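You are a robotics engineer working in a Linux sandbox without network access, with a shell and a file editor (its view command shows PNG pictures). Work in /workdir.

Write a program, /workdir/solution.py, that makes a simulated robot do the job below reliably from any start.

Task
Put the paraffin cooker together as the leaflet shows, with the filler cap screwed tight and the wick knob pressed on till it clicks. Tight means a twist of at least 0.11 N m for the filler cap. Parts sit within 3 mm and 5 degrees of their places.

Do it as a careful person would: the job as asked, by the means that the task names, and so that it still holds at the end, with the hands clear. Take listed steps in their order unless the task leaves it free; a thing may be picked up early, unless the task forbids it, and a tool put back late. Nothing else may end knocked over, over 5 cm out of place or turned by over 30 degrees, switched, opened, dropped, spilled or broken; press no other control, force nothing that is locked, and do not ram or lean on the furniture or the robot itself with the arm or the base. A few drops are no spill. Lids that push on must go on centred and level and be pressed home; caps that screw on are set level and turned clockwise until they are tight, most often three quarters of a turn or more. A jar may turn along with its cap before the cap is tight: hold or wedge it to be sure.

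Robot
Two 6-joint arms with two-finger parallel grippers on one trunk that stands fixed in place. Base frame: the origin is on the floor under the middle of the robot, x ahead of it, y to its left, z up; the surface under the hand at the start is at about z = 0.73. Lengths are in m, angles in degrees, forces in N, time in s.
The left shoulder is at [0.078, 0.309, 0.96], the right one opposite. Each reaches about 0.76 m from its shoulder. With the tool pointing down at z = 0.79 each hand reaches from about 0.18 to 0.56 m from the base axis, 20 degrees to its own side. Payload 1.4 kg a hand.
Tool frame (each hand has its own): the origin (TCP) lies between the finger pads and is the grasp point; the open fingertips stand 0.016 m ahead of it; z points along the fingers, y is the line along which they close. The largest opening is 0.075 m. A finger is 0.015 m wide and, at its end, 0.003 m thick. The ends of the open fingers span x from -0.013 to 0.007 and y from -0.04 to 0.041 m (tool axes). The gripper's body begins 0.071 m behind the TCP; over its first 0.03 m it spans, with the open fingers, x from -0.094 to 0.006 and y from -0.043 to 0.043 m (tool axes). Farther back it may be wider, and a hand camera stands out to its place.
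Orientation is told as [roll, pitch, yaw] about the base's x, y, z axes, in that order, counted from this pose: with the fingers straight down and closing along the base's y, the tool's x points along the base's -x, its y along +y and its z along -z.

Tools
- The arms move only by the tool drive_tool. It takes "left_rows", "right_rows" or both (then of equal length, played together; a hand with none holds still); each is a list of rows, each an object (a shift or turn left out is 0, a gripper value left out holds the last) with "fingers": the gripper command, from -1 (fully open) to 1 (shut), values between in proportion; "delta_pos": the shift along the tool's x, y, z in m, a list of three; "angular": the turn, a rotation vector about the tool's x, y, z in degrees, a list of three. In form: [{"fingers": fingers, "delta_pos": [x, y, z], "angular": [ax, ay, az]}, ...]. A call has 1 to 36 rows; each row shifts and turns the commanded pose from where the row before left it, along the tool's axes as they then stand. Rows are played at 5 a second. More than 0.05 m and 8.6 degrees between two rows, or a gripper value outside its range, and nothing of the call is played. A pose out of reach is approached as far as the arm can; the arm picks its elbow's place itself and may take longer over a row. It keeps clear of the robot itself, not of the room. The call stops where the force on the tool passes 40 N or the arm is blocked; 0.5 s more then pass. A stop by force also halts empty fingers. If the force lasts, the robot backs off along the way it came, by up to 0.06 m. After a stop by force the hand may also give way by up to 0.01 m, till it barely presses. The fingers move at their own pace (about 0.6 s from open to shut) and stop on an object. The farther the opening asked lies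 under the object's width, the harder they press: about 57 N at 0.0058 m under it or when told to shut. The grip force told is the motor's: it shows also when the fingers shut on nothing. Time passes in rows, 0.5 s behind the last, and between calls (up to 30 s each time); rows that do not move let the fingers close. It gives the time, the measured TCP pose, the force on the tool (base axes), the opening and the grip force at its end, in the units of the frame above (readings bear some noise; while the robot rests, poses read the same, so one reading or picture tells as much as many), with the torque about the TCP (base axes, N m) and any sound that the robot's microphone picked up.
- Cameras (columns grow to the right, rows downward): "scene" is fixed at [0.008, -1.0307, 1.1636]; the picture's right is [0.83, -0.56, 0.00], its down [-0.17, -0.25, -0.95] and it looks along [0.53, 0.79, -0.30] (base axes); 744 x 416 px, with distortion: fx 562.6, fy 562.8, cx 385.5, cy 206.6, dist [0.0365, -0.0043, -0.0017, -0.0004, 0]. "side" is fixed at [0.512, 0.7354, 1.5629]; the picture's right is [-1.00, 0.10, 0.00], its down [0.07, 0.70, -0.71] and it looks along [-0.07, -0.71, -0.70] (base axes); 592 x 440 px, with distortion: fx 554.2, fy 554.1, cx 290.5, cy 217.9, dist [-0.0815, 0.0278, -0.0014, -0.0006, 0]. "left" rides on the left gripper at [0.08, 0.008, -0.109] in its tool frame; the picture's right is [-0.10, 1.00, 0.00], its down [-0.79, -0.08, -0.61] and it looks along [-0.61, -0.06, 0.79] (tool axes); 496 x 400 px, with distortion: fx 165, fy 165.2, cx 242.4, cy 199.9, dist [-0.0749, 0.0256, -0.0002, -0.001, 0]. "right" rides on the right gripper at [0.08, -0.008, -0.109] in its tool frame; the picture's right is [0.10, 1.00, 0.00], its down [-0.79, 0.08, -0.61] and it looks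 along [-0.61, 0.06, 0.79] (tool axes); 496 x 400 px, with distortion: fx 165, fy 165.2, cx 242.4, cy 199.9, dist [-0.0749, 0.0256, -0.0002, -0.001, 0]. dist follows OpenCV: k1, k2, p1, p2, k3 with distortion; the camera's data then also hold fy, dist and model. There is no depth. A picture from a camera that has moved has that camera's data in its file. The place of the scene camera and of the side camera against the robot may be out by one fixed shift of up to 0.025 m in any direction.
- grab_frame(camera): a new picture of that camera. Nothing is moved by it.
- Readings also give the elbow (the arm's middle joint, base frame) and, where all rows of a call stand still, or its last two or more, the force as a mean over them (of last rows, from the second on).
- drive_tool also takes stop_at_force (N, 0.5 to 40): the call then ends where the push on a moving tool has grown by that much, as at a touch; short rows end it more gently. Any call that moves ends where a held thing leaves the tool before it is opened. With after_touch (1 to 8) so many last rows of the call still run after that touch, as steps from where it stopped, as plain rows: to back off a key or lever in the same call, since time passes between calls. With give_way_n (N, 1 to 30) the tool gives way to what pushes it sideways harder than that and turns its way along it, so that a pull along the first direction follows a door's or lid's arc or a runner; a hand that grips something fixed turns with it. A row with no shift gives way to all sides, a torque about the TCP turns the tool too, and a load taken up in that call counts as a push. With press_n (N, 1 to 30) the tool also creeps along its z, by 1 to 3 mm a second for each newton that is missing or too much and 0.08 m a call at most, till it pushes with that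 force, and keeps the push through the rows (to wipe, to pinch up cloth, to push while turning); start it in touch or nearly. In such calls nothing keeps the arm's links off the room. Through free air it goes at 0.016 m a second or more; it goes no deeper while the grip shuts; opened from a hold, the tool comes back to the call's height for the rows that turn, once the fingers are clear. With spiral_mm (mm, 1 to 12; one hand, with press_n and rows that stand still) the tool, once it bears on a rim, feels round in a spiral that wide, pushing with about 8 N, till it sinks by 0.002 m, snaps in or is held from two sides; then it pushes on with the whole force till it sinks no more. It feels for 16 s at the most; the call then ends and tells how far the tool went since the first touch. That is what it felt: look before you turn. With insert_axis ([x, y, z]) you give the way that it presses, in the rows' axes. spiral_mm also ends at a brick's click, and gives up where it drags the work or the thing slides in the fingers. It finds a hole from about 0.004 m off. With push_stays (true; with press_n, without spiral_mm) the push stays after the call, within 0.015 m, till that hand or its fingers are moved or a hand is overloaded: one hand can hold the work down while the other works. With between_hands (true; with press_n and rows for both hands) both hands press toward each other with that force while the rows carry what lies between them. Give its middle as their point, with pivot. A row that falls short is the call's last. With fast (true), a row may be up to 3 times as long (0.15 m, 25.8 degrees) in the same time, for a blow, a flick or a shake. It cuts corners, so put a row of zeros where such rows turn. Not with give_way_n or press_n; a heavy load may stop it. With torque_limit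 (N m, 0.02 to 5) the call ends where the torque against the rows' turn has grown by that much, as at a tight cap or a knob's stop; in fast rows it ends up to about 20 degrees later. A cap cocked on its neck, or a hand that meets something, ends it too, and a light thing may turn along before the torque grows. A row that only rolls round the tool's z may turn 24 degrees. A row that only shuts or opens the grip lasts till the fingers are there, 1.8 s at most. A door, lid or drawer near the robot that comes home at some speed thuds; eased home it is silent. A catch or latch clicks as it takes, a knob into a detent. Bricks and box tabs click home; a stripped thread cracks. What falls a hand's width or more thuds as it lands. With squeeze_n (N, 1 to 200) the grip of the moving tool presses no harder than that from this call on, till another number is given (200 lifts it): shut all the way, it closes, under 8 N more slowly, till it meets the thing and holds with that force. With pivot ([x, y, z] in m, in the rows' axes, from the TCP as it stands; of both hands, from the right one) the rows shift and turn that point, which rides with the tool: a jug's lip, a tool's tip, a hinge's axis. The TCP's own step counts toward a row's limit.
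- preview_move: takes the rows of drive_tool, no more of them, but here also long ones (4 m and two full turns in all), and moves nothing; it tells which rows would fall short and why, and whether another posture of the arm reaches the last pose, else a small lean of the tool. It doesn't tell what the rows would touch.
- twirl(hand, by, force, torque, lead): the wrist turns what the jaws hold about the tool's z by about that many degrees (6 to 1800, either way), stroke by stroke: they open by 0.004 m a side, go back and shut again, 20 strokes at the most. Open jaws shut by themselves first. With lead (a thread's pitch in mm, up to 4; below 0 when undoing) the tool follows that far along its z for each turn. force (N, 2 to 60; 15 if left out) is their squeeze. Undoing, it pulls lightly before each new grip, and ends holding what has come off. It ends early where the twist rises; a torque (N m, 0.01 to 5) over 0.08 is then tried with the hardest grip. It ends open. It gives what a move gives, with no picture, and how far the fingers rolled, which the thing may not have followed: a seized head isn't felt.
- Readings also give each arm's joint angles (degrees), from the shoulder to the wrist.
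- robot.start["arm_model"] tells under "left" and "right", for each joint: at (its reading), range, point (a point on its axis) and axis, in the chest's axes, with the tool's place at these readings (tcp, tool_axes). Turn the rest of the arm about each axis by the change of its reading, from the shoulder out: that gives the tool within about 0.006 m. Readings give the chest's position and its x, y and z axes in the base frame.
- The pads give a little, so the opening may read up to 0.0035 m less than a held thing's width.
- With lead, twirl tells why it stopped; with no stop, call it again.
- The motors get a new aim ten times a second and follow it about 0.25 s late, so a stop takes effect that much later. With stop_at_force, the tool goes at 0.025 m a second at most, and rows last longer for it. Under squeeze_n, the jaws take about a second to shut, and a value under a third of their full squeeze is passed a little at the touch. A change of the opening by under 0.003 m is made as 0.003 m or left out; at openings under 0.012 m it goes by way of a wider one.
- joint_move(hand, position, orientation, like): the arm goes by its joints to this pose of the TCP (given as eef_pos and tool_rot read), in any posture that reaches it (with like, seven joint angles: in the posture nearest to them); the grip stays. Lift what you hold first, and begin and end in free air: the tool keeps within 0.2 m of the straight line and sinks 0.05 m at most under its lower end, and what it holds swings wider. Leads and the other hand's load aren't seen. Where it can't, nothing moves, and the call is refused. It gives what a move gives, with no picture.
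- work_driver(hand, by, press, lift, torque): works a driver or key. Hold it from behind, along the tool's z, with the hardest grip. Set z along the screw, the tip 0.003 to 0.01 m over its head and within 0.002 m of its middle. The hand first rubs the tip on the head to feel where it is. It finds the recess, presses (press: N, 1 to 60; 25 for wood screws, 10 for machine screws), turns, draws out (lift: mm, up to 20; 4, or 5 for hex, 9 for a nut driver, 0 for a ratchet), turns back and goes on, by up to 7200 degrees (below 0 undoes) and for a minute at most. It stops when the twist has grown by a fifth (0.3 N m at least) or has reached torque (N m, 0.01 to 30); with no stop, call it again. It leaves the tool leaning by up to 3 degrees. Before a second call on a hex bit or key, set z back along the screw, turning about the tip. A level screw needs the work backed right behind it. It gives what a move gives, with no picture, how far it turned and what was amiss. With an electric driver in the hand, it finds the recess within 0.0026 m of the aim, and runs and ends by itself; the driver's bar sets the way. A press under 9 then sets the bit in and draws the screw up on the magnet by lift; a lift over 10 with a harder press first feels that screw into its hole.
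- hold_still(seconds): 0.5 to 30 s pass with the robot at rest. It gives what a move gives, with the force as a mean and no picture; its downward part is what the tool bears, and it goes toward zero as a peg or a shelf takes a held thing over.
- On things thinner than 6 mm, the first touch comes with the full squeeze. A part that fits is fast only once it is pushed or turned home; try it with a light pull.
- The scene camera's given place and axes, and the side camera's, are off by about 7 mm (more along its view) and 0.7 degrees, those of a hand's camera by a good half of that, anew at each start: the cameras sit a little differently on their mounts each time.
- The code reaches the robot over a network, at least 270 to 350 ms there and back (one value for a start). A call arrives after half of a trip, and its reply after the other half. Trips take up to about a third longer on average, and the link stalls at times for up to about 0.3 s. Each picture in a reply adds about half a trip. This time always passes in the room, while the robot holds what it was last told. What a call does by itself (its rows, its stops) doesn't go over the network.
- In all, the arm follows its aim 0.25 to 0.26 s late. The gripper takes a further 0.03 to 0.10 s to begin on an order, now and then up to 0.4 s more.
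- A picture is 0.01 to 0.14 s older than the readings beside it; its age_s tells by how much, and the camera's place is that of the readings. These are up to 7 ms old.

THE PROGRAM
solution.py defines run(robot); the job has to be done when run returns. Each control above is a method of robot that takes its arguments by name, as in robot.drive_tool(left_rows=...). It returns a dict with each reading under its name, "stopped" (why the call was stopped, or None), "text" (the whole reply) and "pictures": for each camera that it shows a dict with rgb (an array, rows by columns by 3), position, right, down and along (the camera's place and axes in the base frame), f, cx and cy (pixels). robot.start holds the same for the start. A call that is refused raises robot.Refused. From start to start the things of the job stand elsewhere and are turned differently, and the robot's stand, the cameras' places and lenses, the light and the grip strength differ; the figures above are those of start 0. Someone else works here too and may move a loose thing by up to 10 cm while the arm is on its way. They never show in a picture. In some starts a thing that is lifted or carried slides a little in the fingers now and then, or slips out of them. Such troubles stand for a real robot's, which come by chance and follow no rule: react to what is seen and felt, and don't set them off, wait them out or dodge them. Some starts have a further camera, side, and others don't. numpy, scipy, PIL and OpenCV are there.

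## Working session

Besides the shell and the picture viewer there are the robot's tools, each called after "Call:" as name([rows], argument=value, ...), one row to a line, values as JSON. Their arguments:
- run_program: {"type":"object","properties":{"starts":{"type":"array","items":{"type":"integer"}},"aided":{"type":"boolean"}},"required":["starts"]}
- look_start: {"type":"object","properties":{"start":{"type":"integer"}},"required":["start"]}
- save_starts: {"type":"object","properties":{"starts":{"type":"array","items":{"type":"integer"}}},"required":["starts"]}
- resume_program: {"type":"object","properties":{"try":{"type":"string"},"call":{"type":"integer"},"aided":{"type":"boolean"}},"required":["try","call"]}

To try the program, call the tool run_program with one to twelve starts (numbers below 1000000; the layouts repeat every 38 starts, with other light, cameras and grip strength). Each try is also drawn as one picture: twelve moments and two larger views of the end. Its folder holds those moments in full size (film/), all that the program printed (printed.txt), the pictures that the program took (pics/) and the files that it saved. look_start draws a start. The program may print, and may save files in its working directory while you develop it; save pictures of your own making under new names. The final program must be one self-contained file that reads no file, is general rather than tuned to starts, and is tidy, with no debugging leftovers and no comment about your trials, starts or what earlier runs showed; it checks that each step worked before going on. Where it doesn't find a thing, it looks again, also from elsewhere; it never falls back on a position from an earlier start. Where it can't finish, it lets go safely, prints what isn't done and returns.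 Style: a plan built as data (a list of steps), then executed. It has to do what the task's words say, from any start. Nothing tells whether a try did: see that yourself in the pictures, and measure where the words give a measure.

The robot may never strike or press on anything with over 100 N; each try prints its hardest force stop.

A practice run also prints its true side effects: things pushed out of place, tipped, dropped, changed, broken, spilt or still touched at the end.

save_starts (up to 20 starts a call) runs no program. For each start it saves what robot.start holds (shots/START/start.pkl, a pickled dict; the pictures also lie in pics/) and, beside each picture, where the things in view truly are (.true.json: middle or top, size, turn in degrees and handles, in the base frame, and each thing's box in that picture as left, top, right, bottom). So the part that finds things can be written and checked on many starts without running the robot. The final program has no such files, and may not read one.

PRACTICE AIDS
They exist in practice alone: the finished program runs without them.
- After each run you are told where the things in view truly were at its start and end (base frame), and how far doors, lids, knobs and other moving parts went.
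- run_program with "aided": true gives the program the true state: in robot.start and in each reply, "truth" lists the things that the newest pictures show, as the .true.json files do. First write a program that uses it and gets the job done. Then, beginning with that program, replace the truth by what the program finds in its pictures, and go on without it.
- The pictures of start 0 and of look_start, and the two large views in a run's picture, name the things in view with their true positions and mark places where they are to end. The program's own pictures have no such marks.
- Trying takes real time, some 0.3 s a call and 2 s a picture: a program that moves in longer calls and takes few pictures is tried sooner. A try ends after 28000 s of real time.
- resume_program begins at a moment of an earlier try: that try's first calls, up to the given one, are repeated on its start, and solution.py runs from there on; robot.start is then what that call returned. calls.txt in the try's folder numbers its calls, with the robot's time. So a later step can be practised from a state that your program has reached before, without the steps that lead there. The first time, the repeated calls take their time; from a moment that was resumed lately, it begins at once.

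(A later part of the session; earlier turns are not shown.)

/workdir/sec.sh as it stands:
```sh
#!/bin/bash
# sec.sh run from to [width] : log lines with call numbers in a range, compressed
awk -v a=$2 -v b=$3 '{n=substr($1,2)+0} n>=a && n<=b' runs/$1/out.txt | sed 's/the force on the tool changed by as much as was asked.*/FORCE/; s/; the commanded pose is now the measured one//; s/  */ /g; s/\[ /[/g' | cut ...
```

Call:
run_program(starts=[1030,1025,1006,1002,1034,1033,1022,1019], aided=true)

```text
start 1030: the program ran to its end; ended at 602 s after 235 calls; force stops 0; side effects: none; picture: runs/028_start1030/film.png
truly, at the start (base frame, m): cooker tank middle [0.376, -0.189, 0.773], turned -87.0 degrees; wick carrier middle [0.215, -0.223, 0.749], turned -127.0 degrees; inner flame tube middle [0.26, -0.552, 0.772], turned 42.0 degrees; outer flame tube middle [0.258, -0.47, 0.772], turned -179.0 degrees; burner jacket middle [0.357, -0.575, 0.777], turned -90.0 degrees; flame spreader middle [0.297, -0.344, 0.744], turned -78.0 degrees; filler strainer middle [0.529, -0.153, 0.746], turned 37.0 degrees; cooker leg middle [0.36, 0.185, 0.798], turned -90.0 degrees; cooker leg middle [0.405, 0.185, 0.798], turned -90.0 degrees; cooker leg middle [0.45, 0.185, 0.798], turned -90.0 degrees; cooker leg middle [0.495, 0.185, 0.798], turned -90.0 degrees; cooker top middle [0.437, 0.04, 0.744], turned -90.0 degrees; pot stand middle [0.442, -0.417, 0.745], turned -90.0 degrees; filler cap middle [0.23, 0.085, 0.741], turned 24.0 degrees; wick knob middle [0.248, 0.256, 0.739], turned -125.0 degrees; blue mailer right inner wall middle [0.307, 0.385, 0.731], turned to 0.0 degrees (shut 90.0, open 0.0)
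truly, at the end (base frame, m): cooker tank middle [0.376, -0.19, 0.773], turned -87.0 degrees; wick carrier middle [0.376, -0.19, 0.799], turned -75.0 degrees; inner flame tube middle [0.376, -0.19, 0.844], turned 75.0 degrees; outer flame tube middle [0.257, -0.469, 0.772], turned -179.0 degrees; burner jacket middle [0.175, -0.577, 0.78], turned 15.0 degrees; flame spreader middle [0.297, -0.344, 0.744], turned -78.0 degrees; filler strainer middle [0.529, -0.153, 0.746], turned 37.0 degrees; cooker leg middle [0.36, 0.185, 0.798], turned -90.0 degrees; cooker leg middle [0.405, 0.185, 0.798], turned -90.0 degrees; cooker leg middle [0.45, 0.185, 0.798], turned -90.0 degrees; cooker leg middle [0.495, 0.185, 0.798], turned -90.0 degrees; cooker top middle [0.437, 0.04, 0.744], turned -90.0 degrees; pot stand middle [0.442, -0.417, 0.745], turned -90.0 degrees; filler cap middle [0.23, 0.085, 0.741], turned 24.0 degrees; wick knob middle [0.248, 0.256, 0.739], turned -125.0 degrees; blue mailer right front ear middle [0.224, 0.453, 0.731], turned to -0.0 degrees (shut 90.0, open 0.0)
truly, parts that move: blue mailer right inner wall turns from 90 (shut) to 0 (open) degrees: 0 at the start, 0 to 0 on the way, 0 at the end; blue mailer right wall top turns from 90 (shut) to 0 (open) degrees: 0 at the start, 0 to 0 on the way, 0 at the end; blue mailer right front ear turns from 90 (shut) to 0 (open) degrees: -0 at the start, -0 to -0 on the way, -0 at the end; blue mailer right outer wall turns from 90 (shut) to 0 (open) degrees: -0 at the start, -0 to -0 on the way, -0 at the end; blue mailer right lid wing turns from 90 (shut) to 0 (open) degrees: 0 at the start, 0 to 0 on the way, 0 at the end
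put in burner jacket: the burner jacket is not where it was; trying again
put in burner jacket: dropped on purpose; trying again
put in burner jacket: the burner jacket is out of reach; trying again

start 1025: the program ran to its end; ended at 497 s after 220 calls; force stops 0; side effects: none; picture: runs/028_start1025/film.png
truly, at the start (base frame, m): cooker tank middle [0.372, -0.195, 0.773], turned -90.0 degrees; wick carrier middle [0.297, 0.111, 0.749], turned 25.0 degrees; inner flame tube middle [0.207, -0.305, 0.772], turned -6.0 degrees; outer flame tube middle [0.283, -0.377, 0.772], turned 173.0 degrees; burner jacket middle [0.461, -0.631, 0.777], turned -174.0 degrees; flame spreader middle [0.275, -0.472, 0.744], turned -45.0 degrees; filler strainer middle [0.236, 0.215, 0.746], turned -63.0 degrees; cooker leg middle [0.359, 0.185, 0.798], turned -90.0 degrees; cooker leg middle [0.404, 0.185, 0.798], turned -90.0 degrees; cooker leg middle [0.449, 0.185, 0.798], turned -90.0 degrees; cooker leg middle [0.494, 0.185, 0.798], turned -90.0 degrees; cooker top middle [0.46, 0.037, 0.744], turned -92.0 degrees; pot stand middle [0.444, -0.433, 0.745], turned -90.0 degrees; filler cap middle [0.513, -0.16, 0.741], turned -2.0 degrees; wick knob middle [0.202, -0.002, 0.739], turned -105.0 degrees; blue mailer right inner wall middle [0.307, 0.385, 0.731], turned to 0.0 degrees (shut 90.0, open 0.0)
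truly, at the end (base frame, m): cooker tank middle [0.372, -0.195, 0.773], turned -90.0 degrees; wick carrier middle [0.371, -0.195, 0.799], turned -25.0 degrees; inner flame tube middle [0.372, -0.195, 0.844], turned -25.0 degrees; outer flame tube middle [0.283, -0.377, 0.772], turned 173.0 degrees; burner jacket middle [0.371, -0.195, 0.843], turned 30.0 degrees; flame spreader middle [0.275, -0.472, 0.744], turned -45.0 degrees; filler strainer middle [0.236, 0.215, 0.746], turned -63.0 degrees; cooker leg middle [0.359, 0.185, 0.798], turned -90.0 degrees; cooker leg middle [0.404, 0.185, 0.798], turned -90.0 degrees; cooker leg middle [0.449, 0.185, 0.798], turned -90.0 degrees; cooker leg middle [0.495, 0.186, 0.798], turned -90.0 degrees; cooker top middle [0.46, 0.037, 0.744], turned -92.0 degrees; pot stand middle [0.444, -0.433, 0.745], turned -90.0 degrees; filler cap middle [0.513, -0.16, 0.741], turned -2.0 degrees; wick knob middle [0.202, -0.002, 0.739], turned -105.0 degrees; blue mailer right front ear middle [0.224, 0.453, 0.731], turned to -0.0 degrees (shut 90.0, open 0.0)
truly, parts that move: blue mailer right inner wall turns from 90 (shut) to 0 (open) degrees: 0 at the start, 0 to 0 on the way, 0 at the end; blue mailer right front ear turns from 90 (shut) to 0 (open) degrees: -0 at the start, -0 to -0 on the way, -0 at the end
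put in burner jacket: dropped on purpose; trying again
put in burner jacket: the burner jacket is not where it was; trying again

start 1006: the program ran to its end; ended at 788 s after 281 calls; force stops 0; side effects: none; picture: runs/028_start1006/film.png
truly, at the start (base frame, m): cooker tank middle [0.41, -0.206, 0.773], turned -90.0 degrees; wick carrier middle [0.27, 0.212, 0.749], turned 148.0 degrees; inner flame tube middle [0.268, -0.297, 0.772], turned 0.0 degrees; outer flame tube middle [0.299, -0.45, 0.772], turned 160.0 degrees; burner jacket middle [0.418, -0.62, 0.777], turned -116.0 degrees; flame spreader middle [0.29, -0.586, 0.744], turned -18.0 degrees; filler strainer middle [0.566, 0.241, 0.746], turned 178.0 degrees; cooker leg middle [0.41, 0.185, 0.798], turned -90.0 degrees; cooker leg middle [0.455, 0.185, 0.798], turned -90.0 degrees; cooker leg middle [0.5, 0.185, 0.798], turned -90.0 degrees; cooker leg middle [0.545, 0.185, 0.798], turned -90.0 degrees; cooker top middle [0.555, 0.032, 0.744], turned -93.0 degrees; pot stand middle [0.462, -0.423, 0.745], turned -89.0 degrees; filler cap middle [0.622, 0.23, 0.741], turned -125.0 degrees; wick knob middle [0.274, 0.035, 0.739], turned 90.0 degrees; blue mailer right inner wall middle [0.357, 0.385, 0.731], turned to 0.0 degrees (shut 90.0, open 0.0)
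truly, at the end (base frame, m): cooker tank middle [0.41, -0.206, 0.773], turned -90.0 degrees; wick carrier middle [0.41, -0.205, 0.799], turned 90.0 degrees; inner flame tube middle [0.41, -0.205, 0.844], turned -30.0 degrees; outer flame tube middle [0.299, -0.45, 0.772], turned 160.0 degrees; burner jacket middle [0.301, -0.812, 0.78], turned -130.0 degrees; flame spreader middle [0.29, -0.586, 0.744], turned -18.0 degrees; filler strainer middle [0.566, 0.241, 0.746], turned 178.0 degrees; cooker leg middle [0.41, 0.185, 0.798], turned -90.0 degrees; cooker leg middle [0.455, 0.185, 0.798], turned -90.0 degrees; cooker leg middle [0.5, 0.185, 0.798], turned -90.0 degrees; cooker leg middle [0.545, 0.185, 0.798], turned -90.0 degrees; cooker top middle [0.555, 0.032, 0.744], turned -93.0 degrees; pot stand middle [0.459, -0.402, 0.745], turned -86.0 degrees; filler cap middle [0.622, 0.23, 0.741], turned -125.0 degrees; wick knob middle [0.274, 0.035, 0.739], turned 90.0 degrees; blue mailer right front ear middle [0.274, 0.453, 0.731], turned to -0.0 degrees (shut 90.0, open 0.0)
truly, parts that move: blue mailer right inner wall turns from 90 (shut) to 0 (open) degrees: 0 at the start, 0 to 0 on the way, 0 at the end; blue mailer right front ear turns from 90 (shut) to 0 (open) degrees: -0 at the start, -0 to -0 on the way, -0 at the end; blue mailer right outer wall turns from 90 (shut) to 0 (open) degrees: -0 at the start, -0 to -0 on the way, -0 at the end
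put in burner jacket: dropped on purpose; trying again
put in burner jacket: the fingers met something on the way down to the burner jacket; trying again
put in burner jacket: the burner jacket is not where it was; trying again

start 1002: the program ran to its end; ended at 454 s after 211 calls; force stops 0; side effects: none; picture: runs/028_start1002/film.png
truly, at the start (base frame, m): cooker tank middle [0.489, -0.073, 0.773], turned -88.0 degrees; wick carrier middle [0.371, 0.3, 0.749], turned 36.0 degrees; inner flame tube middle [0.639, -0.168, 0.772], turned 39.0 degrees; outer flame tube middle [0.403, -0.29, 0.772], turned 78.0 degrees; burner jacket middle [0.69, -0.513, 0.777], turned 117.0 degrees; flame spreader middle [0.403, -0.419, 0.744], turned 5.0 degrees; filler strainer middle [0.359, 0.11, 0.746], turned -11.0 degrees; cooker leg middle [0.51, 0.285, 0.798], turned -90.0 degrees; cooker leg middle [0.555, 0.285, 0.798], turned -90.0 degrees; cooker leg middle [0.6, 0.285, 0.798], turned -90.0 degrees; cooker leg middle [0.645, 0.285, 0.798], turned -90.0 degrees; cooker top middle [0.549, 0.16, 0.744], turned 3.0 degrees; pot stand middle [0.571, -0.316, 0.745], turned -96.0 degrees; filler cap middle [0.374, 0.232, 0.741], turned 96.0 degrees; wick knob middle [0.76, 0.154, 0.739], turned -118.0 degrees; blue mailer right front ear middle [0.374, 0.553, 0.731], turned to -0.0 degrees (shut 90.0, open 0.0)
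truly, at the end (base frame, m): cooker tank middle [0.49, -0.073, 0.773], turned -88.0 degrees; wick carrier middle [0.489, -0.072, 0.799], turned -55.0 degrees; inner flame tube middle [0.489, -0.072, 0.844], turned 56.0 degrees; outer flame tube middle [0.403, -0.29, 0.772], turned 78.0 degrees; burner jacket middle [0.489, -0.073, 0.843], turned 13.0 degrees; flame spreader middle [0.403, -0.419, 0.744], turned 5.0 degrees; filler strainer middle [0.359, 0.11, 0.746], turned -11.0 degrees; cooker leg middle [0.51, 0.285, 0.798], turned -90.0 degrees; cooker leg middle [0.555, 0.285, 0.798], turned -90.0 degrees; cooker leg middle [0.6, 0.285, 0.798], turned -90.0 degrees; cooker leg middle [0.645, 0.285, 0.798], turned -90.0 degrees; cooker top middle [0.549, 0.16, 0.744], turned 3.0 degrees; pot stand middle [0.571, -0.316, 0.745], turned -96.0 degrees; filler cap middle [0.374, 0.232, 0.741], turned 96.0 degrees; wick knob middle [0.76, 0.154, 0.739], turned -118.0 degrees; blue mailer right front ear middle [0.374, 0.553, 0.731], turned to -0.0 degrees (shut 90.0, open 0.0)
truly, parts that move: blue mailer right front ear turns from 90 (shut) to 0 (open) degrees: -0 at the start, -0 to -0 on the way, -0 at the end; blue mailer right inner wall turns from 90 (shut) to 0 (open) degrees: 0 at the start, 0 to 0 on the way, 0 at the end
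put in burner jacket: dropped on purpose; trying again
put in burner jacket: the burner jacket is not where it was; trying again

start 1034: the program ran to its end; ended at 319 s after 153 calls; force stops 0; side effects: none; picture: runs/028_start1034/film.png
truly, at the start (base frame, m): cooker tank middle [0.444, -0.038, 0.773], turned -94.0 degrees; wick carrier middle [0.321, 0.352, 0.749], turned -71.0 degrees; inner flame tube middle [0.317, -0.335, 0.772], turned 22.0 degrees; outer flame tube middle [0.329, -0.231, 0.772], turned 28.0 degrees; burner jacket middle [0.529, -0.472, 0.777], turned -168.0 degrees; flame spreader middle [0.42, -0.458, 0.744], turned -5.0 degrees; filler strainer middle [0.313, 0.228, 0.746], turned 20.0 degrees; cooker leg middle [0.459, 0.335, 0.798], turned -90.0 degrees; cooker leg middle [0.504, 0.335, 0.798], turned -90.0 degrees; cooker leg middle [0.549, 0.335, 0.798], turned -90.0 degrees; cooker leg middle [0.594, 0.335, 0.798], turned -90.0 degrees; cooker top middle [0.531, 0.189, 0.744], turned -88.0 degrees; pot stand middle [0.507, -0.289, 0.745], turned -87.0 degrees; filler cap middle [0.536, 0.384, 0.741], turned -157.0 degrees; wick knob middle [0.398, 0.336, 0.739], turned -6.0 degrees; blue mailer right front ear middle [0.324, 0.603, 0.731], turned to -0.0 degrees (shut 90.0, open 0.0)
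truly, at the end (base frame, m): cooker tank middle [0.444, -0.038, 0.773], turned -94.0 degrees; wick carrier middle [0.443, -0.038, 0.799], turned -148.0 degrees; inner flame tube middle [0.443, -0.038, 0.844], turned 32.0 degrees; outer flame tube middle [0.329, -0.231, 0.772], turned 28.0 degrees; burner jacket middle [0.443, -0.037, 0.843], turned 153.0 degrees; flame spreader middle [0.42, -0.458, 0.744], turned -5.0 degrees; filler strainer middle [0.313, 0.228, 0.746], turned 20.0 degrees; cooker leg middle [0.459, 0.335, 0.798], turned -90.0 degrees; cooker leg middle [0.504, 0.335, 0.798], turned -90.0 degrees; cooker leg middle [0.549, 0.335, 0.798], turned -90.0 degrees; cooker leg middle [0.594, 0.335, 0.798], turned -90.0 degrees; cooker top middle [0.531, 0.189, 0.744], turned -88.0 degrees; pot stand middle [0.507, -0.289, 0.745], turned -87.0 degrees; filler cap middle [0.536, 0.384, 0.741], turned -157.0 degrees; wick knob middle [0.398, 0.336, 0.739], turned -6.0 degrees; blue mailer right front ear middle [0.324, 0.603, 0.731], turned to -0.0 degrees (shut 90.0, open 0.0)
truly, parts that move: blue mailer right front ear turns from 90 (shut) to 0 (open) degrees: -0 at the start, -0 to -0 on the way, -0 at the end; blue mailer right inner wall turns from 90 (shut) to 0 (open) degrees: 0 at the start, 0 to 0 on the way, 0 at the end
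put in burner jacket: dropped on purpose; trying again

start 1033: the program ran to its end; ended at 213 s after 102 calls; force stops 0; side effects: ps jacket is still touched; picture: runs/028_start1033/film.png
truly, at the start (base frame, m): cooker tank middle [0.449, -0.004, 0.773], turned -89.0 degrees; wick carrier middle [0.324, 0.172, 0.749], turned -44.0 degrees; inner flame tube middle [0.635, -0.084, 0.772], turned 30.0 degrees; outer flame tube middle [0.38, -0.283, 0.772], turned -49.0 degrees; burner jacket middle [0.529, -0.383, 0.777], turned -3.0 degrees; flame spreader middle [0.323, -0.185, 0.744], turned -82.0 degrees; filler strainer middle [0.286, 0.093, 0.746], turned -172.0 degrees; cooker leg middle [0.459, 0.385, 0.798], turned -90.0 degrees; cooker leg middle [0.504, 0.385, 0.798], turned -90.0 degrees; cooker leg middle [0.549, 0.385, 0.798], turned -90.0 degrees; cooker leg middle [0.594, 0.385, 0.798], turned -90.0 degrees; cooker top middle [0.522, 0.224, 0.744], turned -86.0 degrees; pot stand middle [0.536, -0.217, 0.745], turned -91.0 degrees; filler cap middle [0.296, 0.242, 0.741], turned -77.0 degrees; wick knob middle [0.72, 0.306, 0.739], turned 154.0 degrees; blue mailer right inner wall middle [0.407, 0.585, 0.731], turned to 0.0 degrees (shut 90.0, open 0.0)
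truly, at the end (base frame, m): cooker tank middle [0.449, -0.004, 0.773], turned -89.0 degrees; wick carrier middle [0.449, -0.004, 0.799], turned -58.0 degrees; inner flame tube middle [0.45, -0.004, 0.844], turned 47.0 degrees; outer flame tube middle [0.38, -0.283, 0.772], turned -49.0 degrees; burner jacket middle [0.529, -0.381, 0.788], turned -2.0 degrees; flame spreader middle [0.323, -0.185, 0.744], turned -82.0 degrees; filler strainer middle [0.286, 0.093, 0.746], turned -172.0 degrees; cooker leg middle [0.459, 0.385, 0.798], turned -90.0 degrees; cooker leg middle [0.504, 0.385, 0.798], turned -90.0 degrees; cooker leg middle [0.549, 0.385, 0.798], turned -90.0 degrees; cooker leg middle [0.594, 0.385, 0.798], turned -90.0 degrees; cooker top middle [0.522, 0.224, 0.744], turned -86.0 degrees; pot stand middle [0.536, -0.217, 0.745], turned -91.0 degrees; filler cap middle [0.296, 0.242, 0.741], turned -77.0 degrees; wick knob middle [0.72, 0.306, 0.739], turned 154.0 degrees; blue mailer right inner wall middle [0.407, 0.585, 0.731], turned to 0.0 degrees (shut 90.0, open 0.0)
truly, parts that move: blue mailer right inner wall turns from 90 (shut) to 0 (open) degrees: 0 at the start, 0 to 0 on the way, 0 at the end
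.py", line 2386, in carry_out
    return action(part, step)
  File "solution.py", line 2621, in g
    r = f(self, *a, **k)
  File "solution.py", line 2430, in put_in
    self.set_down(hand, seat)
    ~~~~~~~~~~~~~^^^^^^^^^^^^
  File "solution.py", line 2755, in _drop
    s = seats[RNG.integers(len(seats))]; tilt = RNG.uniform(60, 100) * DEG
              ~~~~~~~~~~~~^^^^^^^^^^^^
  File "numpy/random/_generator.pyx", line 677, in numpy.random._generator.Generator.integers
  File "numpy/random/_bounded_integers.pyx", line 1334, in numpy.random._bounded_integers._rand_int64
ValueError: high <= 0

start 1022: the program ran to its end; ended at 430 s after 150 calls; force stops 0; side effects: none; picture: runs/028_start1022/film.png
truly, at the start (base frame, m): cooker tank middle [0.288, -0.042, 0.773], turned 2.0 degrees; wick carrier middle [0.273, 0.173, 0.749], turned 129.0 degrees; inner flame tube middle [0.513, 0.024, 0.772], turned -79.0 degrees; outer flame tube middle [0.21, -0.244, 0.772], turned -141.0 degrees; burner jacket middle [0.405, -0.485, 0.777], turned 159.0 degrees; flame spreader middle [0.288, -0.343, 0.744], turned 77.0 degrees; filler strainer middle [0.285, 0.325, 0.746], turned 31.0 degrees; cooker leg middle [0.359, 0.335, 0.798], turned -90.0 degrees; cooker leg middle [0.404, 0.335, 0.798], turned -90.0 degrees; cooker leg middle [0.449, 0.335, 0.798], turned -90.0 degrees; cooker leg middle [0.494, 0.335, 0.798], turned -90.0 degrees; cooker top middle [0.443, 0.191, 0.744], turned -94.0 degrees; pot stand middle [0.438, -0.275, 0.745], turned -88.0 degrees; filler cap middle [0.297, 0.25, 0.741], turned 15.0 degrees; wick knob middle [0.193, 0.233, 0.739], turned -133.0 degrees; cooker leaflet middle [0.667, -0.06, 0.863], turned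 -89.0 degrees
truly, at the end (base frame, m): cooker tank middle [0.288, -0.042, 0.773], turned 2.0 degrees; wick carrier middle [0.288, -0.042, 0.799], turned 121.0 degrees; inner flame tube middle [0.289, -0.042, 0.844], turned -107.0 degrees; outer flame tube middle [0.21, -0.244, 0.772], turned -141.0 degrees; burner jacket middle [0.438, -0.024, 0.78], turned 97.0 degrees; flame spreader middle [0.288, -0.343, 0.744], turned 77.0 degrees; filler strainer middle [0.285, 0.325, 0.746], turned 31.0 degrees; cooker leg middle [0.359, 0.335, 0.798], turned -90.0 degrees; cooker leg middle [0.404, 0.335, 0.798], turned -90.0 degrees; cooker leg middle [0.449, 0.335, 0.798], turned -90.0 degrees; cooker leg middle [0.494, 0.335, 0.798], turned -90.0 degrees; cooker top middle [0.443, 0.191, 0.744], turned -94.0 degrees; pot stand middle [0.438, -0.275, 0.745], turned -88.0 degrees; filler cap middle [0.297, 0.25, 0.741], turned 15.0 degrees; wick knob middle [0.193, 0.233, 0.739], turned -133.0 degrees; cooker leaflet middle [0.667, -0.06, 0.863], turned -89.0 degrees
truly, parts that move: blue mailer right inner wall turns from 90 (shut) to 0 (open) degrees: 0 at the start, 0 to 0 on the way, 0 at the end
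put in burner jacket: dropped on purpose; trying again
put in burner jacket: the burner jacket is out of reach; trying again
put in burner jacket: the burner jacket is out of reach; trying again

start 1019: the program ran to its end; ended at 282 s after 147 calls; force stops 0; side effects: ps jacket is still touched; picture: runs/028_start1019/film.png
truly, at the start (base frame, m): cooker tank middle [0.479, -0.132, 0.773], turned -91.0 degrees; wick carrier middle [0.322, 0.106, 0.749], turned -29.0 degrees; inner flame tube middle [0.621, -0.205, 0.772], turned -104.0 degrees; outer flame tube middle [0.305, -0.284, 0.772], turned -62.0 degrees; burner jacket middle [0.638, -0.578, 0.777], turned 99.0 degrees; flame spreader middle [0.311, -0.446, 0.744], turned -60.0 degrees; filler strainer middle [0.309, -0.104, 0.746], turned -114.0 degrees; cooker leg middle [0.46, 0.235, 0.798], turned -90.0 degrees; cooker leg middle [0.505, 0.235, 0.798], turned -90.0 degrees; cooker leg middle [0.55, 0.235, 0.798], turned -90.0 degrees; cooker leg middle [0.595, 0.235, 0.798], turned -90.0 degrees; cooker top middle [0.537, 0.083, 0.744], turned -90.0 degrees; pot stand middle [0.501, -0.391, 0.745], turned 4.0 degrees; filler cap middle [0.338, 0.198, 0.741], turned -172.0 degrees; wick knob middle [0.694, 0.236, 0.739], turned 36.0 degrees; blue mailer right front ear middle [0.324, 0.503, 0.731], turned to -0.0 degrees (shut 90.0, open 0.0)
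truly, at the end (base frame, m): cooker tank middle [0.479, -0.132, 0.773], turned -91.0 degrees; wick carrier middle [0.479, -0.132, 0.799], turned -60.0 degrees; inner flame tube middle [0.48, -0.132, 0.844], turned -90.0 degrees; outer flame tube middle [0.305, -0.284, 0.772], turned -62.0 degrees; burner jacket middle [0.71, -0.572, 0.777], turned 139.0 degrees; flame spreader middle [0.311, -0.446, 0.744], turned -60.0 degrees; filler strainer middle [0.309, -0.104, 0.746], turned -114.0 degrees; cooker leg middle [0.46, 0.235, 0.798], turned -90.0 degrees; cooker leg middle [0.505, 0.235, 0.798], turned -90.0 degrees; cooker leg middle [0.55, 0.235, 0.798], turned -90.0 degrees; cooker leg middle [0.595, 0.235, 0.798], turned -90.0 degrees; cooker top middle [0.537, 0.083, 0.744], turned -90.0 degrees; pot stand middle [0.501, -0.391, 0.745], turned 4.0 degrees; filler cap middle [0.338, 0.198, 0.741], turned -172.0 degrees; wick knob middle [0.694, 0.236, 0.739], turned 36.0 degrees; blue mailer right front ear middle [0.324, 0.503, 0.731], turned to -0.0 degrees (shut 90.0, open 0.0)
truly, parts that move: blue mailer right front ear turns from 90 (shut) to 0 (open) degrees: -0 at the start, -0 to -0 on the way, -0 at the end; blue mailer right inner wall turns from 90 (shut) to 0 (open) degrees: 0 at the start, 0 to 0 on the way, 0 at the end
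put in burner jacket: dropped on purpose; trying again
put in burner jacket: the fingers met something on the way down to the burner jacket; trying again
put in burner jacket: the fingers met something on the way down to the burner jacket; trying again
```

```bash
cd /workdir && ls && cat build.sh && wc -l src/*.py && cat brief.sh t65.py
```

```text
__pycache__
ba.py
brief.sh
build.sh
capinfo.py
dev.py
dev2.py
e1.py
e10.py
e11.py
e12.py
e13.py
e14.py
e2.py
e3.py
e4.py
e5.py
e6.py
e7.py
e8.py
e9.py
ed.py
fake.py
fd.py
fitshape.py
mont.py
part.sh
pics
plan.py
rebuild.py
rect.py
relinfo.py
replay.py
runs
sec.sh
shots
show.py
small.sh
solution.py
src
src_013b
src_016
src_018a
src_019
src_020
src_022
src_025
src_old
start0
swell.py
t1.py
t10.py
t11.py
t12.py
t13.py
t14.py
t15.py
t16.py
t17.py
t18.py
t19.py
t2.py
t20.py
t21.py
t22.py
t23.py
t24.py
t25.py
t26.py
t27.py
t28.py
t29.py
t3.py
t30.py
t31.py
t32.py
t33.py
t34.py
t35.py
t36.py
t37.py
t38.py
t39.py
t4.py
t40.py
t41.py
t42.py
t43.py
t44.py
t45.py
t46.py
t47.py
t48.py
t49.py
t5.py
t50.py
t51.py
t52.py
t53.py
t54.py
t55.py
t56.py
t57.py
t58.py
t59.py
t6.py
t60.py
t61.py
t62.py
t63.py
t64.py
t65.py
t66.py
t67.py
t68.py
t69.py
t7.py
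t70.py
t8.py
t9.py
tools_layout.py
tr.py
v
#!/bin/bash
# build.sh [dev tails...]
cd /workdir/src; M="geom.py shape.py view.py hand.py parts.py arm.py track.py motion.py find.py scene.py work.py job.py"
for f in "$@"; do M="$M $f.py"; done
cat $M > ../solution.py; python3 -m py_compile ../solution.py
   117 src/arm.py
   106 src/devlog.py
   129 src/find.py
    95 src/geom.py
    49 src/hand.py
   270 src/job.py
    75 src/kin0.py
   300 src/motion.py
   178 src/parts.py
   365 src/scene.py
   108 src/shape.py
    28 src/t_cal.py
    28 src/t_ctl.py
   323 src/track.py
    79 src/view.py
   599 src/work.py
    92 src/x1.py
    26 src/x2.py
    31 src/x3.py
     5 src/x4.py
    31 src/x5.py
    19 src/x6.py
    32 src/x7.py
    30 src/x8.py
    29 src/x9.py
    27 src/xr.py
  3171 total
#!/bin/bash
# brief.sh run [from to] : the story of a run
./sec.sh $1 ${2:-0} ${3:-99999} 400 | grep -E "==|DROP|inspect|take |tip |PRINT|FAILED|TRUE|rake|Error|LOOK" | sed 's/; trying again//; s/PRINT [a-z]* [a-z 0-9]*: /!! /; s/ t [0-9]* real [0-9]*//; s/\.\([] ]\)/\1/g; s/filler //g; s/flame //g; s/wick //g; s/burner //g' | grep -v "tip .* to None" | awk '{k=$0; sub(/^\[[0-9]*\]/,"",k); if (k!=p) print; p=k}' | cut -c1-${4:-135}
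import re,glob,sys
for r in sorted(glob.glob('runs/02[345]_*')):
    L=open(r+'/out.txt').read().split('\n');cur=None;o=[];lean=''
    for l in L:
        m=re.match(r'\[\d+\] == (.*?) t \d+',l)
        if m: cur=m.group(1)
        if cur=='put in inner flame tube':
            m=re.search(r'take inner flame tube (\w)\w+ lean (\S+) yaw (\S+)',l)
            if m: o.append(f'|{m.group(1)}{m.group(2)}')
            if ' rim ' in l: o.append('x')
            m=re.search(r'let_go (\[.*?\])',l)
            if m: o.append(m.group(1))
    print(r[5:],''.join(o)[:150])
```

```bash
cd /workdir && ./build.sh devlog && cat src/geom.py src/job.py
```

```text
"""Assembles a paraffin cooker with two arms, steering by the hand cameras."""
import collections
import contextlib
import itertools

import cv2
import numpy as np
from scipy.spatial import ConvexHull
from scipy.spatial.distance import cdist

# --------------------------------------------------------------------------- geometry

DEG = np.pi / 180
MM = 1e-3
TABLE = 0.73
UP = np.array([0.0, 0.0, 1.0])


def rot_x(a):
    c, s = np.cos(a), np.sin(a)
    return np.array([[1, 0, 0], [0, c, -s], [0, s, c]])


def rot_y(a):
    c, s = np.cos(a), np.sin(a)
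    return np.array([[c, 0, s], [0, 1, 0], [-s, 0, c]])


def rot_z(a):
    c, s = np.cos(a), np.sin(a)
    return np.array([[c, -s, 0], [s, c, 0], [0, 0, 1]])


def rot_of(vector):
    return cv2.Rodrigues(np.array(vector, float))[0]


def vector_of(R):
    v = np.array([R[2, 1] - R[1, 2], R[0, 2] - R[2, 0], R[1, 0] - R[0, 1]]) / 2
    s, c = np.linalg.norm(v), (np.trace(R) - 1) / 2
    if s < 1e-6:
        return v if c > 0 else cv2.Rodrigues(np.array(R, float))[0].ravel()
    return v / s * np.arctan2(s, c)


def frame(p=(0, 0, 0), R=None):
    T = np.eye(4)
    T[:3, 3] = p
    if R is not None:
        T[:3, :3] = R
    return T


def inverse(T):
    return frame(-T[:3, :3].T @ T[:3, 3], T[:3, :3].T)


def apply(T, points):
    return np.asarray(points, float) @ T[:3, :3].T + T[:3, 3]


def nudge(x):
    """The frame for a shift x[:3] and a turn x[3:]."""
    return frame(x[:3], rot_of(x[3:]))


def shifted(T, by):
    return frame(T[:3, 3] + by, T[:3, :3])


def unit(v):
    return v / (np.linalg.norm(v, axis=-1, keepdims=True) + 1e-12)


def wrap(a, period=2 * np.pi):
    return (a + period / 2) % period - period / 2


def heading(T):
    """The compass direction of a frame whose y axis is level."""
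    return np.arctan2(-T[0, 1], T[1, 1])


def tilt_of(T):
    return np.arccos(np.clip(T[2, 2], -1, 1))


def on_table(x, y, turn=0.0):
    return frame((x, y, TABLE), rot_z(turn))


def turned(T, by):
    return T @ frame(R=rot_z(by))


# --------------------------------------------------------------------------- the job

class Step:
    """What to do with which part. `heights` are a seat's over, mouth and floor on the tank, in mm."""

    def __init__(self, action, name, kind=None, places=(), heights=(), fit='plain'):
        self.action, self.name, self.kind = action, name, kind
        self.places, self.heights, self.fit = places, heights, fit


MIDDLE = [(0, 0)]
PLAN = [
    Step('put in', 'filler strainer', STRAINER, [NECK], (79, 78.4, 56)),
    Step('put in', 'wick knob', KNOB, [SPINDLE], (86, 86, 72)),
    Step('click', 'wick knob'),
    Step('put in', 'filler cap', CAP, [NECK], (89, 88, 74.5)),
    Step('screw', 'filler cap'),
    Step('put in', 'wick carrier', CARRIER, MIDDLE, (83, 74, 50)),
    Step('put in', 'inner flame tube', INNER_TUBE, MIDDLE, (90, 88, 72), fit='snug'),
    Step('put in', 'outer flame tube', OUTER_TUBE, MIDDLE, (158, 74, 66)),
    Step('put in', 'burner jacket', JACKET, MIDDLE, (158, 75, 66)),
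    Step('put in', 'flame spreader', SPREADER, MIDDLE, (161, 157, 147)),
    *(Step('put in', f'leg {number}', LEG, SOCKETS, IN_SOCKET) for number in (1, 2, 3, 4)),
    Step('put in', 'cooker top', TOP, MIDDLE, (177, 175, 163)),
    Step('put in', 'pot stand', POT_STAND, MIDDLE, (194, 192, 178), fit='loose'),
]
ATTEMPTS = 8
OFF_CENTRE = 1.8 * MM
TIGHT, MOST_TURN, CAP_DOWN = 0.22, 1100 * DEG, 69 * MM
SOCKET_GRIP, CAP_GRIP = Grip(19, 59, gap=7), Grip(34, 81.5, gap=6)


class Job(Handling):
    def __init__(self, robot):
        super().__init__(robot, [Thing(step.name, step.kind) for step in PLAN if step.kind])
        self.clicked = False

    def carry_out(self, step):
        part = next(part for part in self.parts if part.name == step.name)
        action = {'put in': self.put_in, 'click': self.click, 'screw': self.screw}[step.action]
        for attempt in range(1, ATTEMPTS + 1):
            try:
                self.find_lost()
                return action(part, step)
            except Trouble as trouble:
                if attempt == ATTEMPTS:
                    raise
                print(f'{step.action} {step.name}: {trouble}; trying again')
                self.free_hands(part if isinstance(trouble, Moved) and not part.fell else None)

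    def free_hands(self, keep=None):
        """Sets down what is held, but for `keep`, and takes the fingers off what they touch."""
        for hand in self.hands:
            if hand.held is None:
                self.back_off(hand)
        for hand in self.hands:
            if hand.held in (None, keep):
                continue
            tries = 0
            for seat in self.free_seats(hand.held, hand.held.place, tilt_of(hand.way.rest) > 0):
                try:
                    self.set_down(hand, seat)
                except NoWay:
                    continue
                except Trouble:
                    tries += 1
                if hand.held is None or tries == 4:
                    break

    def back_off(self, hand):
        room = self.room(hand)
        if room.clearance(hand.balls(hand.joints, hand.load)) < 0.008:
            hand.slide(hand.reading)
            hand.jaws(min(hand.opening + 0.012, WIDEST))
            hand.glide(shifted(hand.tool, 0.03 * UP), step=0.006)

    # ----- the actions

    def put_in(self, part, step):
        if part.parent is self.tank:
            return
        seats = [Seat(self.tank, at, *step.heights, fit=step.fit) for at in step.places]
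        seat = max((seat for seat in seats if not self.is_taken(seat, part)),
                   key=lambda seat: np.linalg.norm(seat.frame(0)[:3, 3] - self.hands[0].base))
        if not isinstance(part.parent, Hand):
            self.fetch(part, seat)
        hand = part.parent
        self.set_down(hand, seat)
        self.clicked |= part.kind is KNOB and 'snap' in hand.heard
        low, high = self.heights_seen(hand, part, seat.floor, seat.mouth)
        if low < max(0.25, high - 0.15):
            part.pose = shifted(part.pose, (seat.mouth - seat.floor) * UP)
            self.tracker.reparent(part, None)
            if high < 0.45:
                part.lose()
            raise Trouble(f'the {part.name} is not seen in its place')
        if not seat.guides and self.offset_seen(hand, part) > OFF_CENTRE:
            self.tracker.reparent(part, None)
            raise Trouble(f'the {part.name} is off centre')

    def offset_seen(self, hand, part):
        """How far a new picture shows a part off the middle of the cooker's top."""
        shot = self.shoot(hand)
        self.tracker.loosen(self.tank, spread_of(1, 0.5, 0.2, 0.5))
        self.tracker.loosen(part, spread_of(2.5, 0, 0, 1))
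        self.follow(shot, self.top, 0.25)
        self.follow(shot, part)
        return np.linalg.norm((part.place - self.top.place)[:2])

    def heights_seen(self, hand, part, *heights):
        """How well a new picture shows a part on the tank at each of these heights; it is left at the first."""
        shot, qualities = self.shoot(hand), []
        self.follow(shot, self.tank, slack=NUDGED)
        for height in heights[::-1]:
            part.pose = frame(np.r_[part.pose[:2, 3], height], part.pose[:3, :3])
            fit = self.tracker.measure(shot, part)
            qualities.append(fit.quality if fit.count >= 15 else 0.4)
        return qualities[::-1]

    def click(self, knob, _):
        """Presses the knob down with shut fingers till it is heard to click."""
        if self.clicked:
            return

        def pose(height, angles):
            return fingertips_on(knob.place + (knob.kind.height + height) * UP, *angles)

        options = []
        for hand in self.hands:
            room = self.room(hand, knob, parked=True)
            options += [(hand.strain(room, rising(pose(0, angles), 0.02), hand.bare(0)) + 2 * angles[1] ** 2
                         + 0.5 * (self.room(hand).clearance(hand.balls(hand.joints, hand.load)) > 0.03), hand, angles)
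                        for angles in itertools.product(YAWS, LEANS)]
        cost, hand, angles = min(options, key=lambda option: option[0])
        if not np.isfinite(cost):
            raise Trouble('no hand reaches the knob')
        self.park(self.other(hand))
        self.go(hand, pose(0.015, angles))
        self.look(hand, self.tank)
        hand.jaws(0.0)
        hand.heard = ''
        hand.glide(pose(0.005, angles))
        hand.touch_down(pose(-0.006, angles))
        hand.press(range(8, 41, 4), lambda: 'snap' in hand.heard)
        self.clicked = 'snap' in hand.heard
        hand.glide(shifted(hand.tool, 0.015 * UP), step=0.005)
        self.tracker.loosen(self.tank, spread_of(0.7, 0, 0, 0.5))
        if not self.clicked:
            raise Trouble('the knob did not click')

    def on_tank(self, grip, at, yaw, lean):
        return grip.tool(apply(self.tank.world, np.r_[at, 0] * MM), yaw, lean)

    def screw_plan(self, cap):
        """A hand, socket, heading and lean that hold the tank, and the other hand's lean and stroke."""
        yaws, best = np.arange(-180, 180, 10) * DEG, (np.inf,)
        for holder in self.hands:
            turner, room = self.other(holder), self.room(holder, parked=True)
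            holds = []
            for at in sorted(SOCKETS, key=lambda at: np.linalg.norm(np.subtract(at, NECK)))[2:]:
                for lean in LEANS[4::2]:
                    holds.append(min((holder.strain(room, rising(self.on_tank(SOCKET_GRIP, at, yaw, lean), 0.03),
                                                    holder.bare(SOCKET_GRIP.opening), 3), at, yaw, lean)
                                     for yaw in YAWS))
            for strain, *hold in (hold for hold in holds if np.isfinite(hold[0])):
                room = self.room(turner, cap)
                room.other = holder.balls(holder.posture(self.on_tank(SOCKET_GRIP, *hold))[0], holder.bare(0.019))
                for lean in LEANS[:6]:
                    free = [np.isfinite(turner.strain(room, rising(self.on_tank(CAP_GRIP, NECK, yaw, lean), 0.025),
                                                      turner.bare(CAP_GRIP.opening), 3)) for yaw in yaws]
                    runs = [list(run) for good, run in itertools.groupby(range(len(yaws)), free.__getitem__) if good]
                    stroke = yaws[max(runs, key=len, default=[0])]
                    if len(stroke) > 3:
                        cost = 0.3 * strain + 20 / min(len(stroke) - 1, 14) + lean
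                        cut = max(len(stroke) - 13, 0) // 2
                        best = min(best, (cost, holder, hold, lean, stroke[cut:len(stroke) - cut][::-1]),
                                   key=lambda plan: plan[0])
        if not np.isfinite(best[0]):
            raise Trouble('the hands cannot hold the tank and turn the cap at once')
        return best[1:]

    def screw(self, cap, _):
        """One hand holds the tank by a socket while the other turns the cap, stroke by stroke."""
        holder, hold, lean, stroke = self.screw_plan(cap)
        turner, first, length = self.other(holder), stroke[0], stroke[0] - stroke[-1]

        def pose(turn):
            return self.on_tank(CAP_GRIP, NECK, first - turn, lean)

        def progress():
            return length / 2 + wrap(first - length / 2 - heading(turner.tool))

        self.park(turner)
        self.close_round(holder, SOCKET_GRIP, lambda: self.on_tank(SOCKET_GRIP, *hold))
        self.tracker.loosen(self.tank, spread_of(1, 0, 0, 1))
        self.close_round(turner, CAP_GRIP, lambda: pose(0))
        for strokes_left in range(int(MOST_TURN / length), -1, -1):
            tight = self.twist_cap(turner, pose, progress, length)
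            turner.slide(turner.reading)
            turner.jaws(CAP_GRIP.opening)
            self.tracker.loosen(self.tank, spread_of(0.7, 0, 0, 0.5))
            if tight or not strokes_left:
                break
            way_back = np.linspace(progress(), 0, int(length / DEG / 7) + 1)
            turner.play([turner.reading_for(pose(turn)) for turn in way_back])
            turner.rest()
            self.look(turner, self.tank)
            turner.glide(pose(0))
            turner.jaws(0.0)
        turner.glide(shifted(turner.tool, 0.025 * UP), step=0.006)
        holder.slide(holder.reading)
        holder.jaws(SOCKET_GRIP.opening)
        holder.glide(shifted(holder.tool, 0.03 * UP), step=0.006)
        self.tracker.loosen(self.tank, spread_of(1.5, 0, 0, 1))
        if not tight:
            raise Trouble('the cap does not get tight')
        low, high = self.heights_seen(turner, cap, CAP_DOWN, CAP_DOWN + 0.006)
        if low < high - 0.1:
            raise Trouble('the cap is not seen to be down on its neck')

    def close_round(self, hand, grip, pose):
        """Grips something on the tank."""
        hand.jaws(grip.opening)
        self.go(hand, shifted(pose(), 0.025 * UP))
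        self.look(hand, self.tank)
        hand.glide(shifted(pose(), 0.025 * UP))
        if not hand.lower(pose()):
            raise Trouble(f'the {hand.name} fingers met something on the tank')
        hand.jaws(0.0)
        if not grip.holds(hand.opening):
            raise Trouble(f'the {hand.name} fingers missed their hold on the tank')

    @staticmethod
    def twist_cap(hand, pose, progress, length):
        """Turns the gripped cap through one stroke; tells whether it got tight.

        Where the twist ends the turn early, the hand goes on in small steps and reads the twist after each.
        """
        def turn_to(turns, **options):
            return hand.play([hand.reading_for(shifted(pose(turn), -(0.0015 + 0.0005 * turn) * UP)) for turn in turns],
                             **options)

        turn = 0
        while turn < length - 5 * DEG:
            if turn_to([*np.arange(turn + 5 * DEG, length, 5 * DEG), length], torque_limit=0.7 * TIGHT):
                break
            turn = progress()
            for _ in range(6):
                turn = min(turn + 4 * DEG, length)
                turn_to([turn] * 2)
                if hand.moment[2] > TIGHT:
                    return True
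        return hand.moment[2] > TIGHT


def run(robot):
    job, left = Job(robot), list(PLAN)
    try:
        job.take_stock()
        while left:
            job.carry_out(left[0])
            left.pop(0)
    except (Trouble, robot.Refused) as trouble:
        print(f'Stopped: {trouble}. Not done: ' + ', '.join(f'{step.action} {step.name}' for step in left))
    try:
        job.free_hands()
        for hand in job.hands:
            job.park(hand)
    except (Trouble, robot.Refused) as trouble:
        print(f'The hands could not be taken clear: {trouble}.')
```

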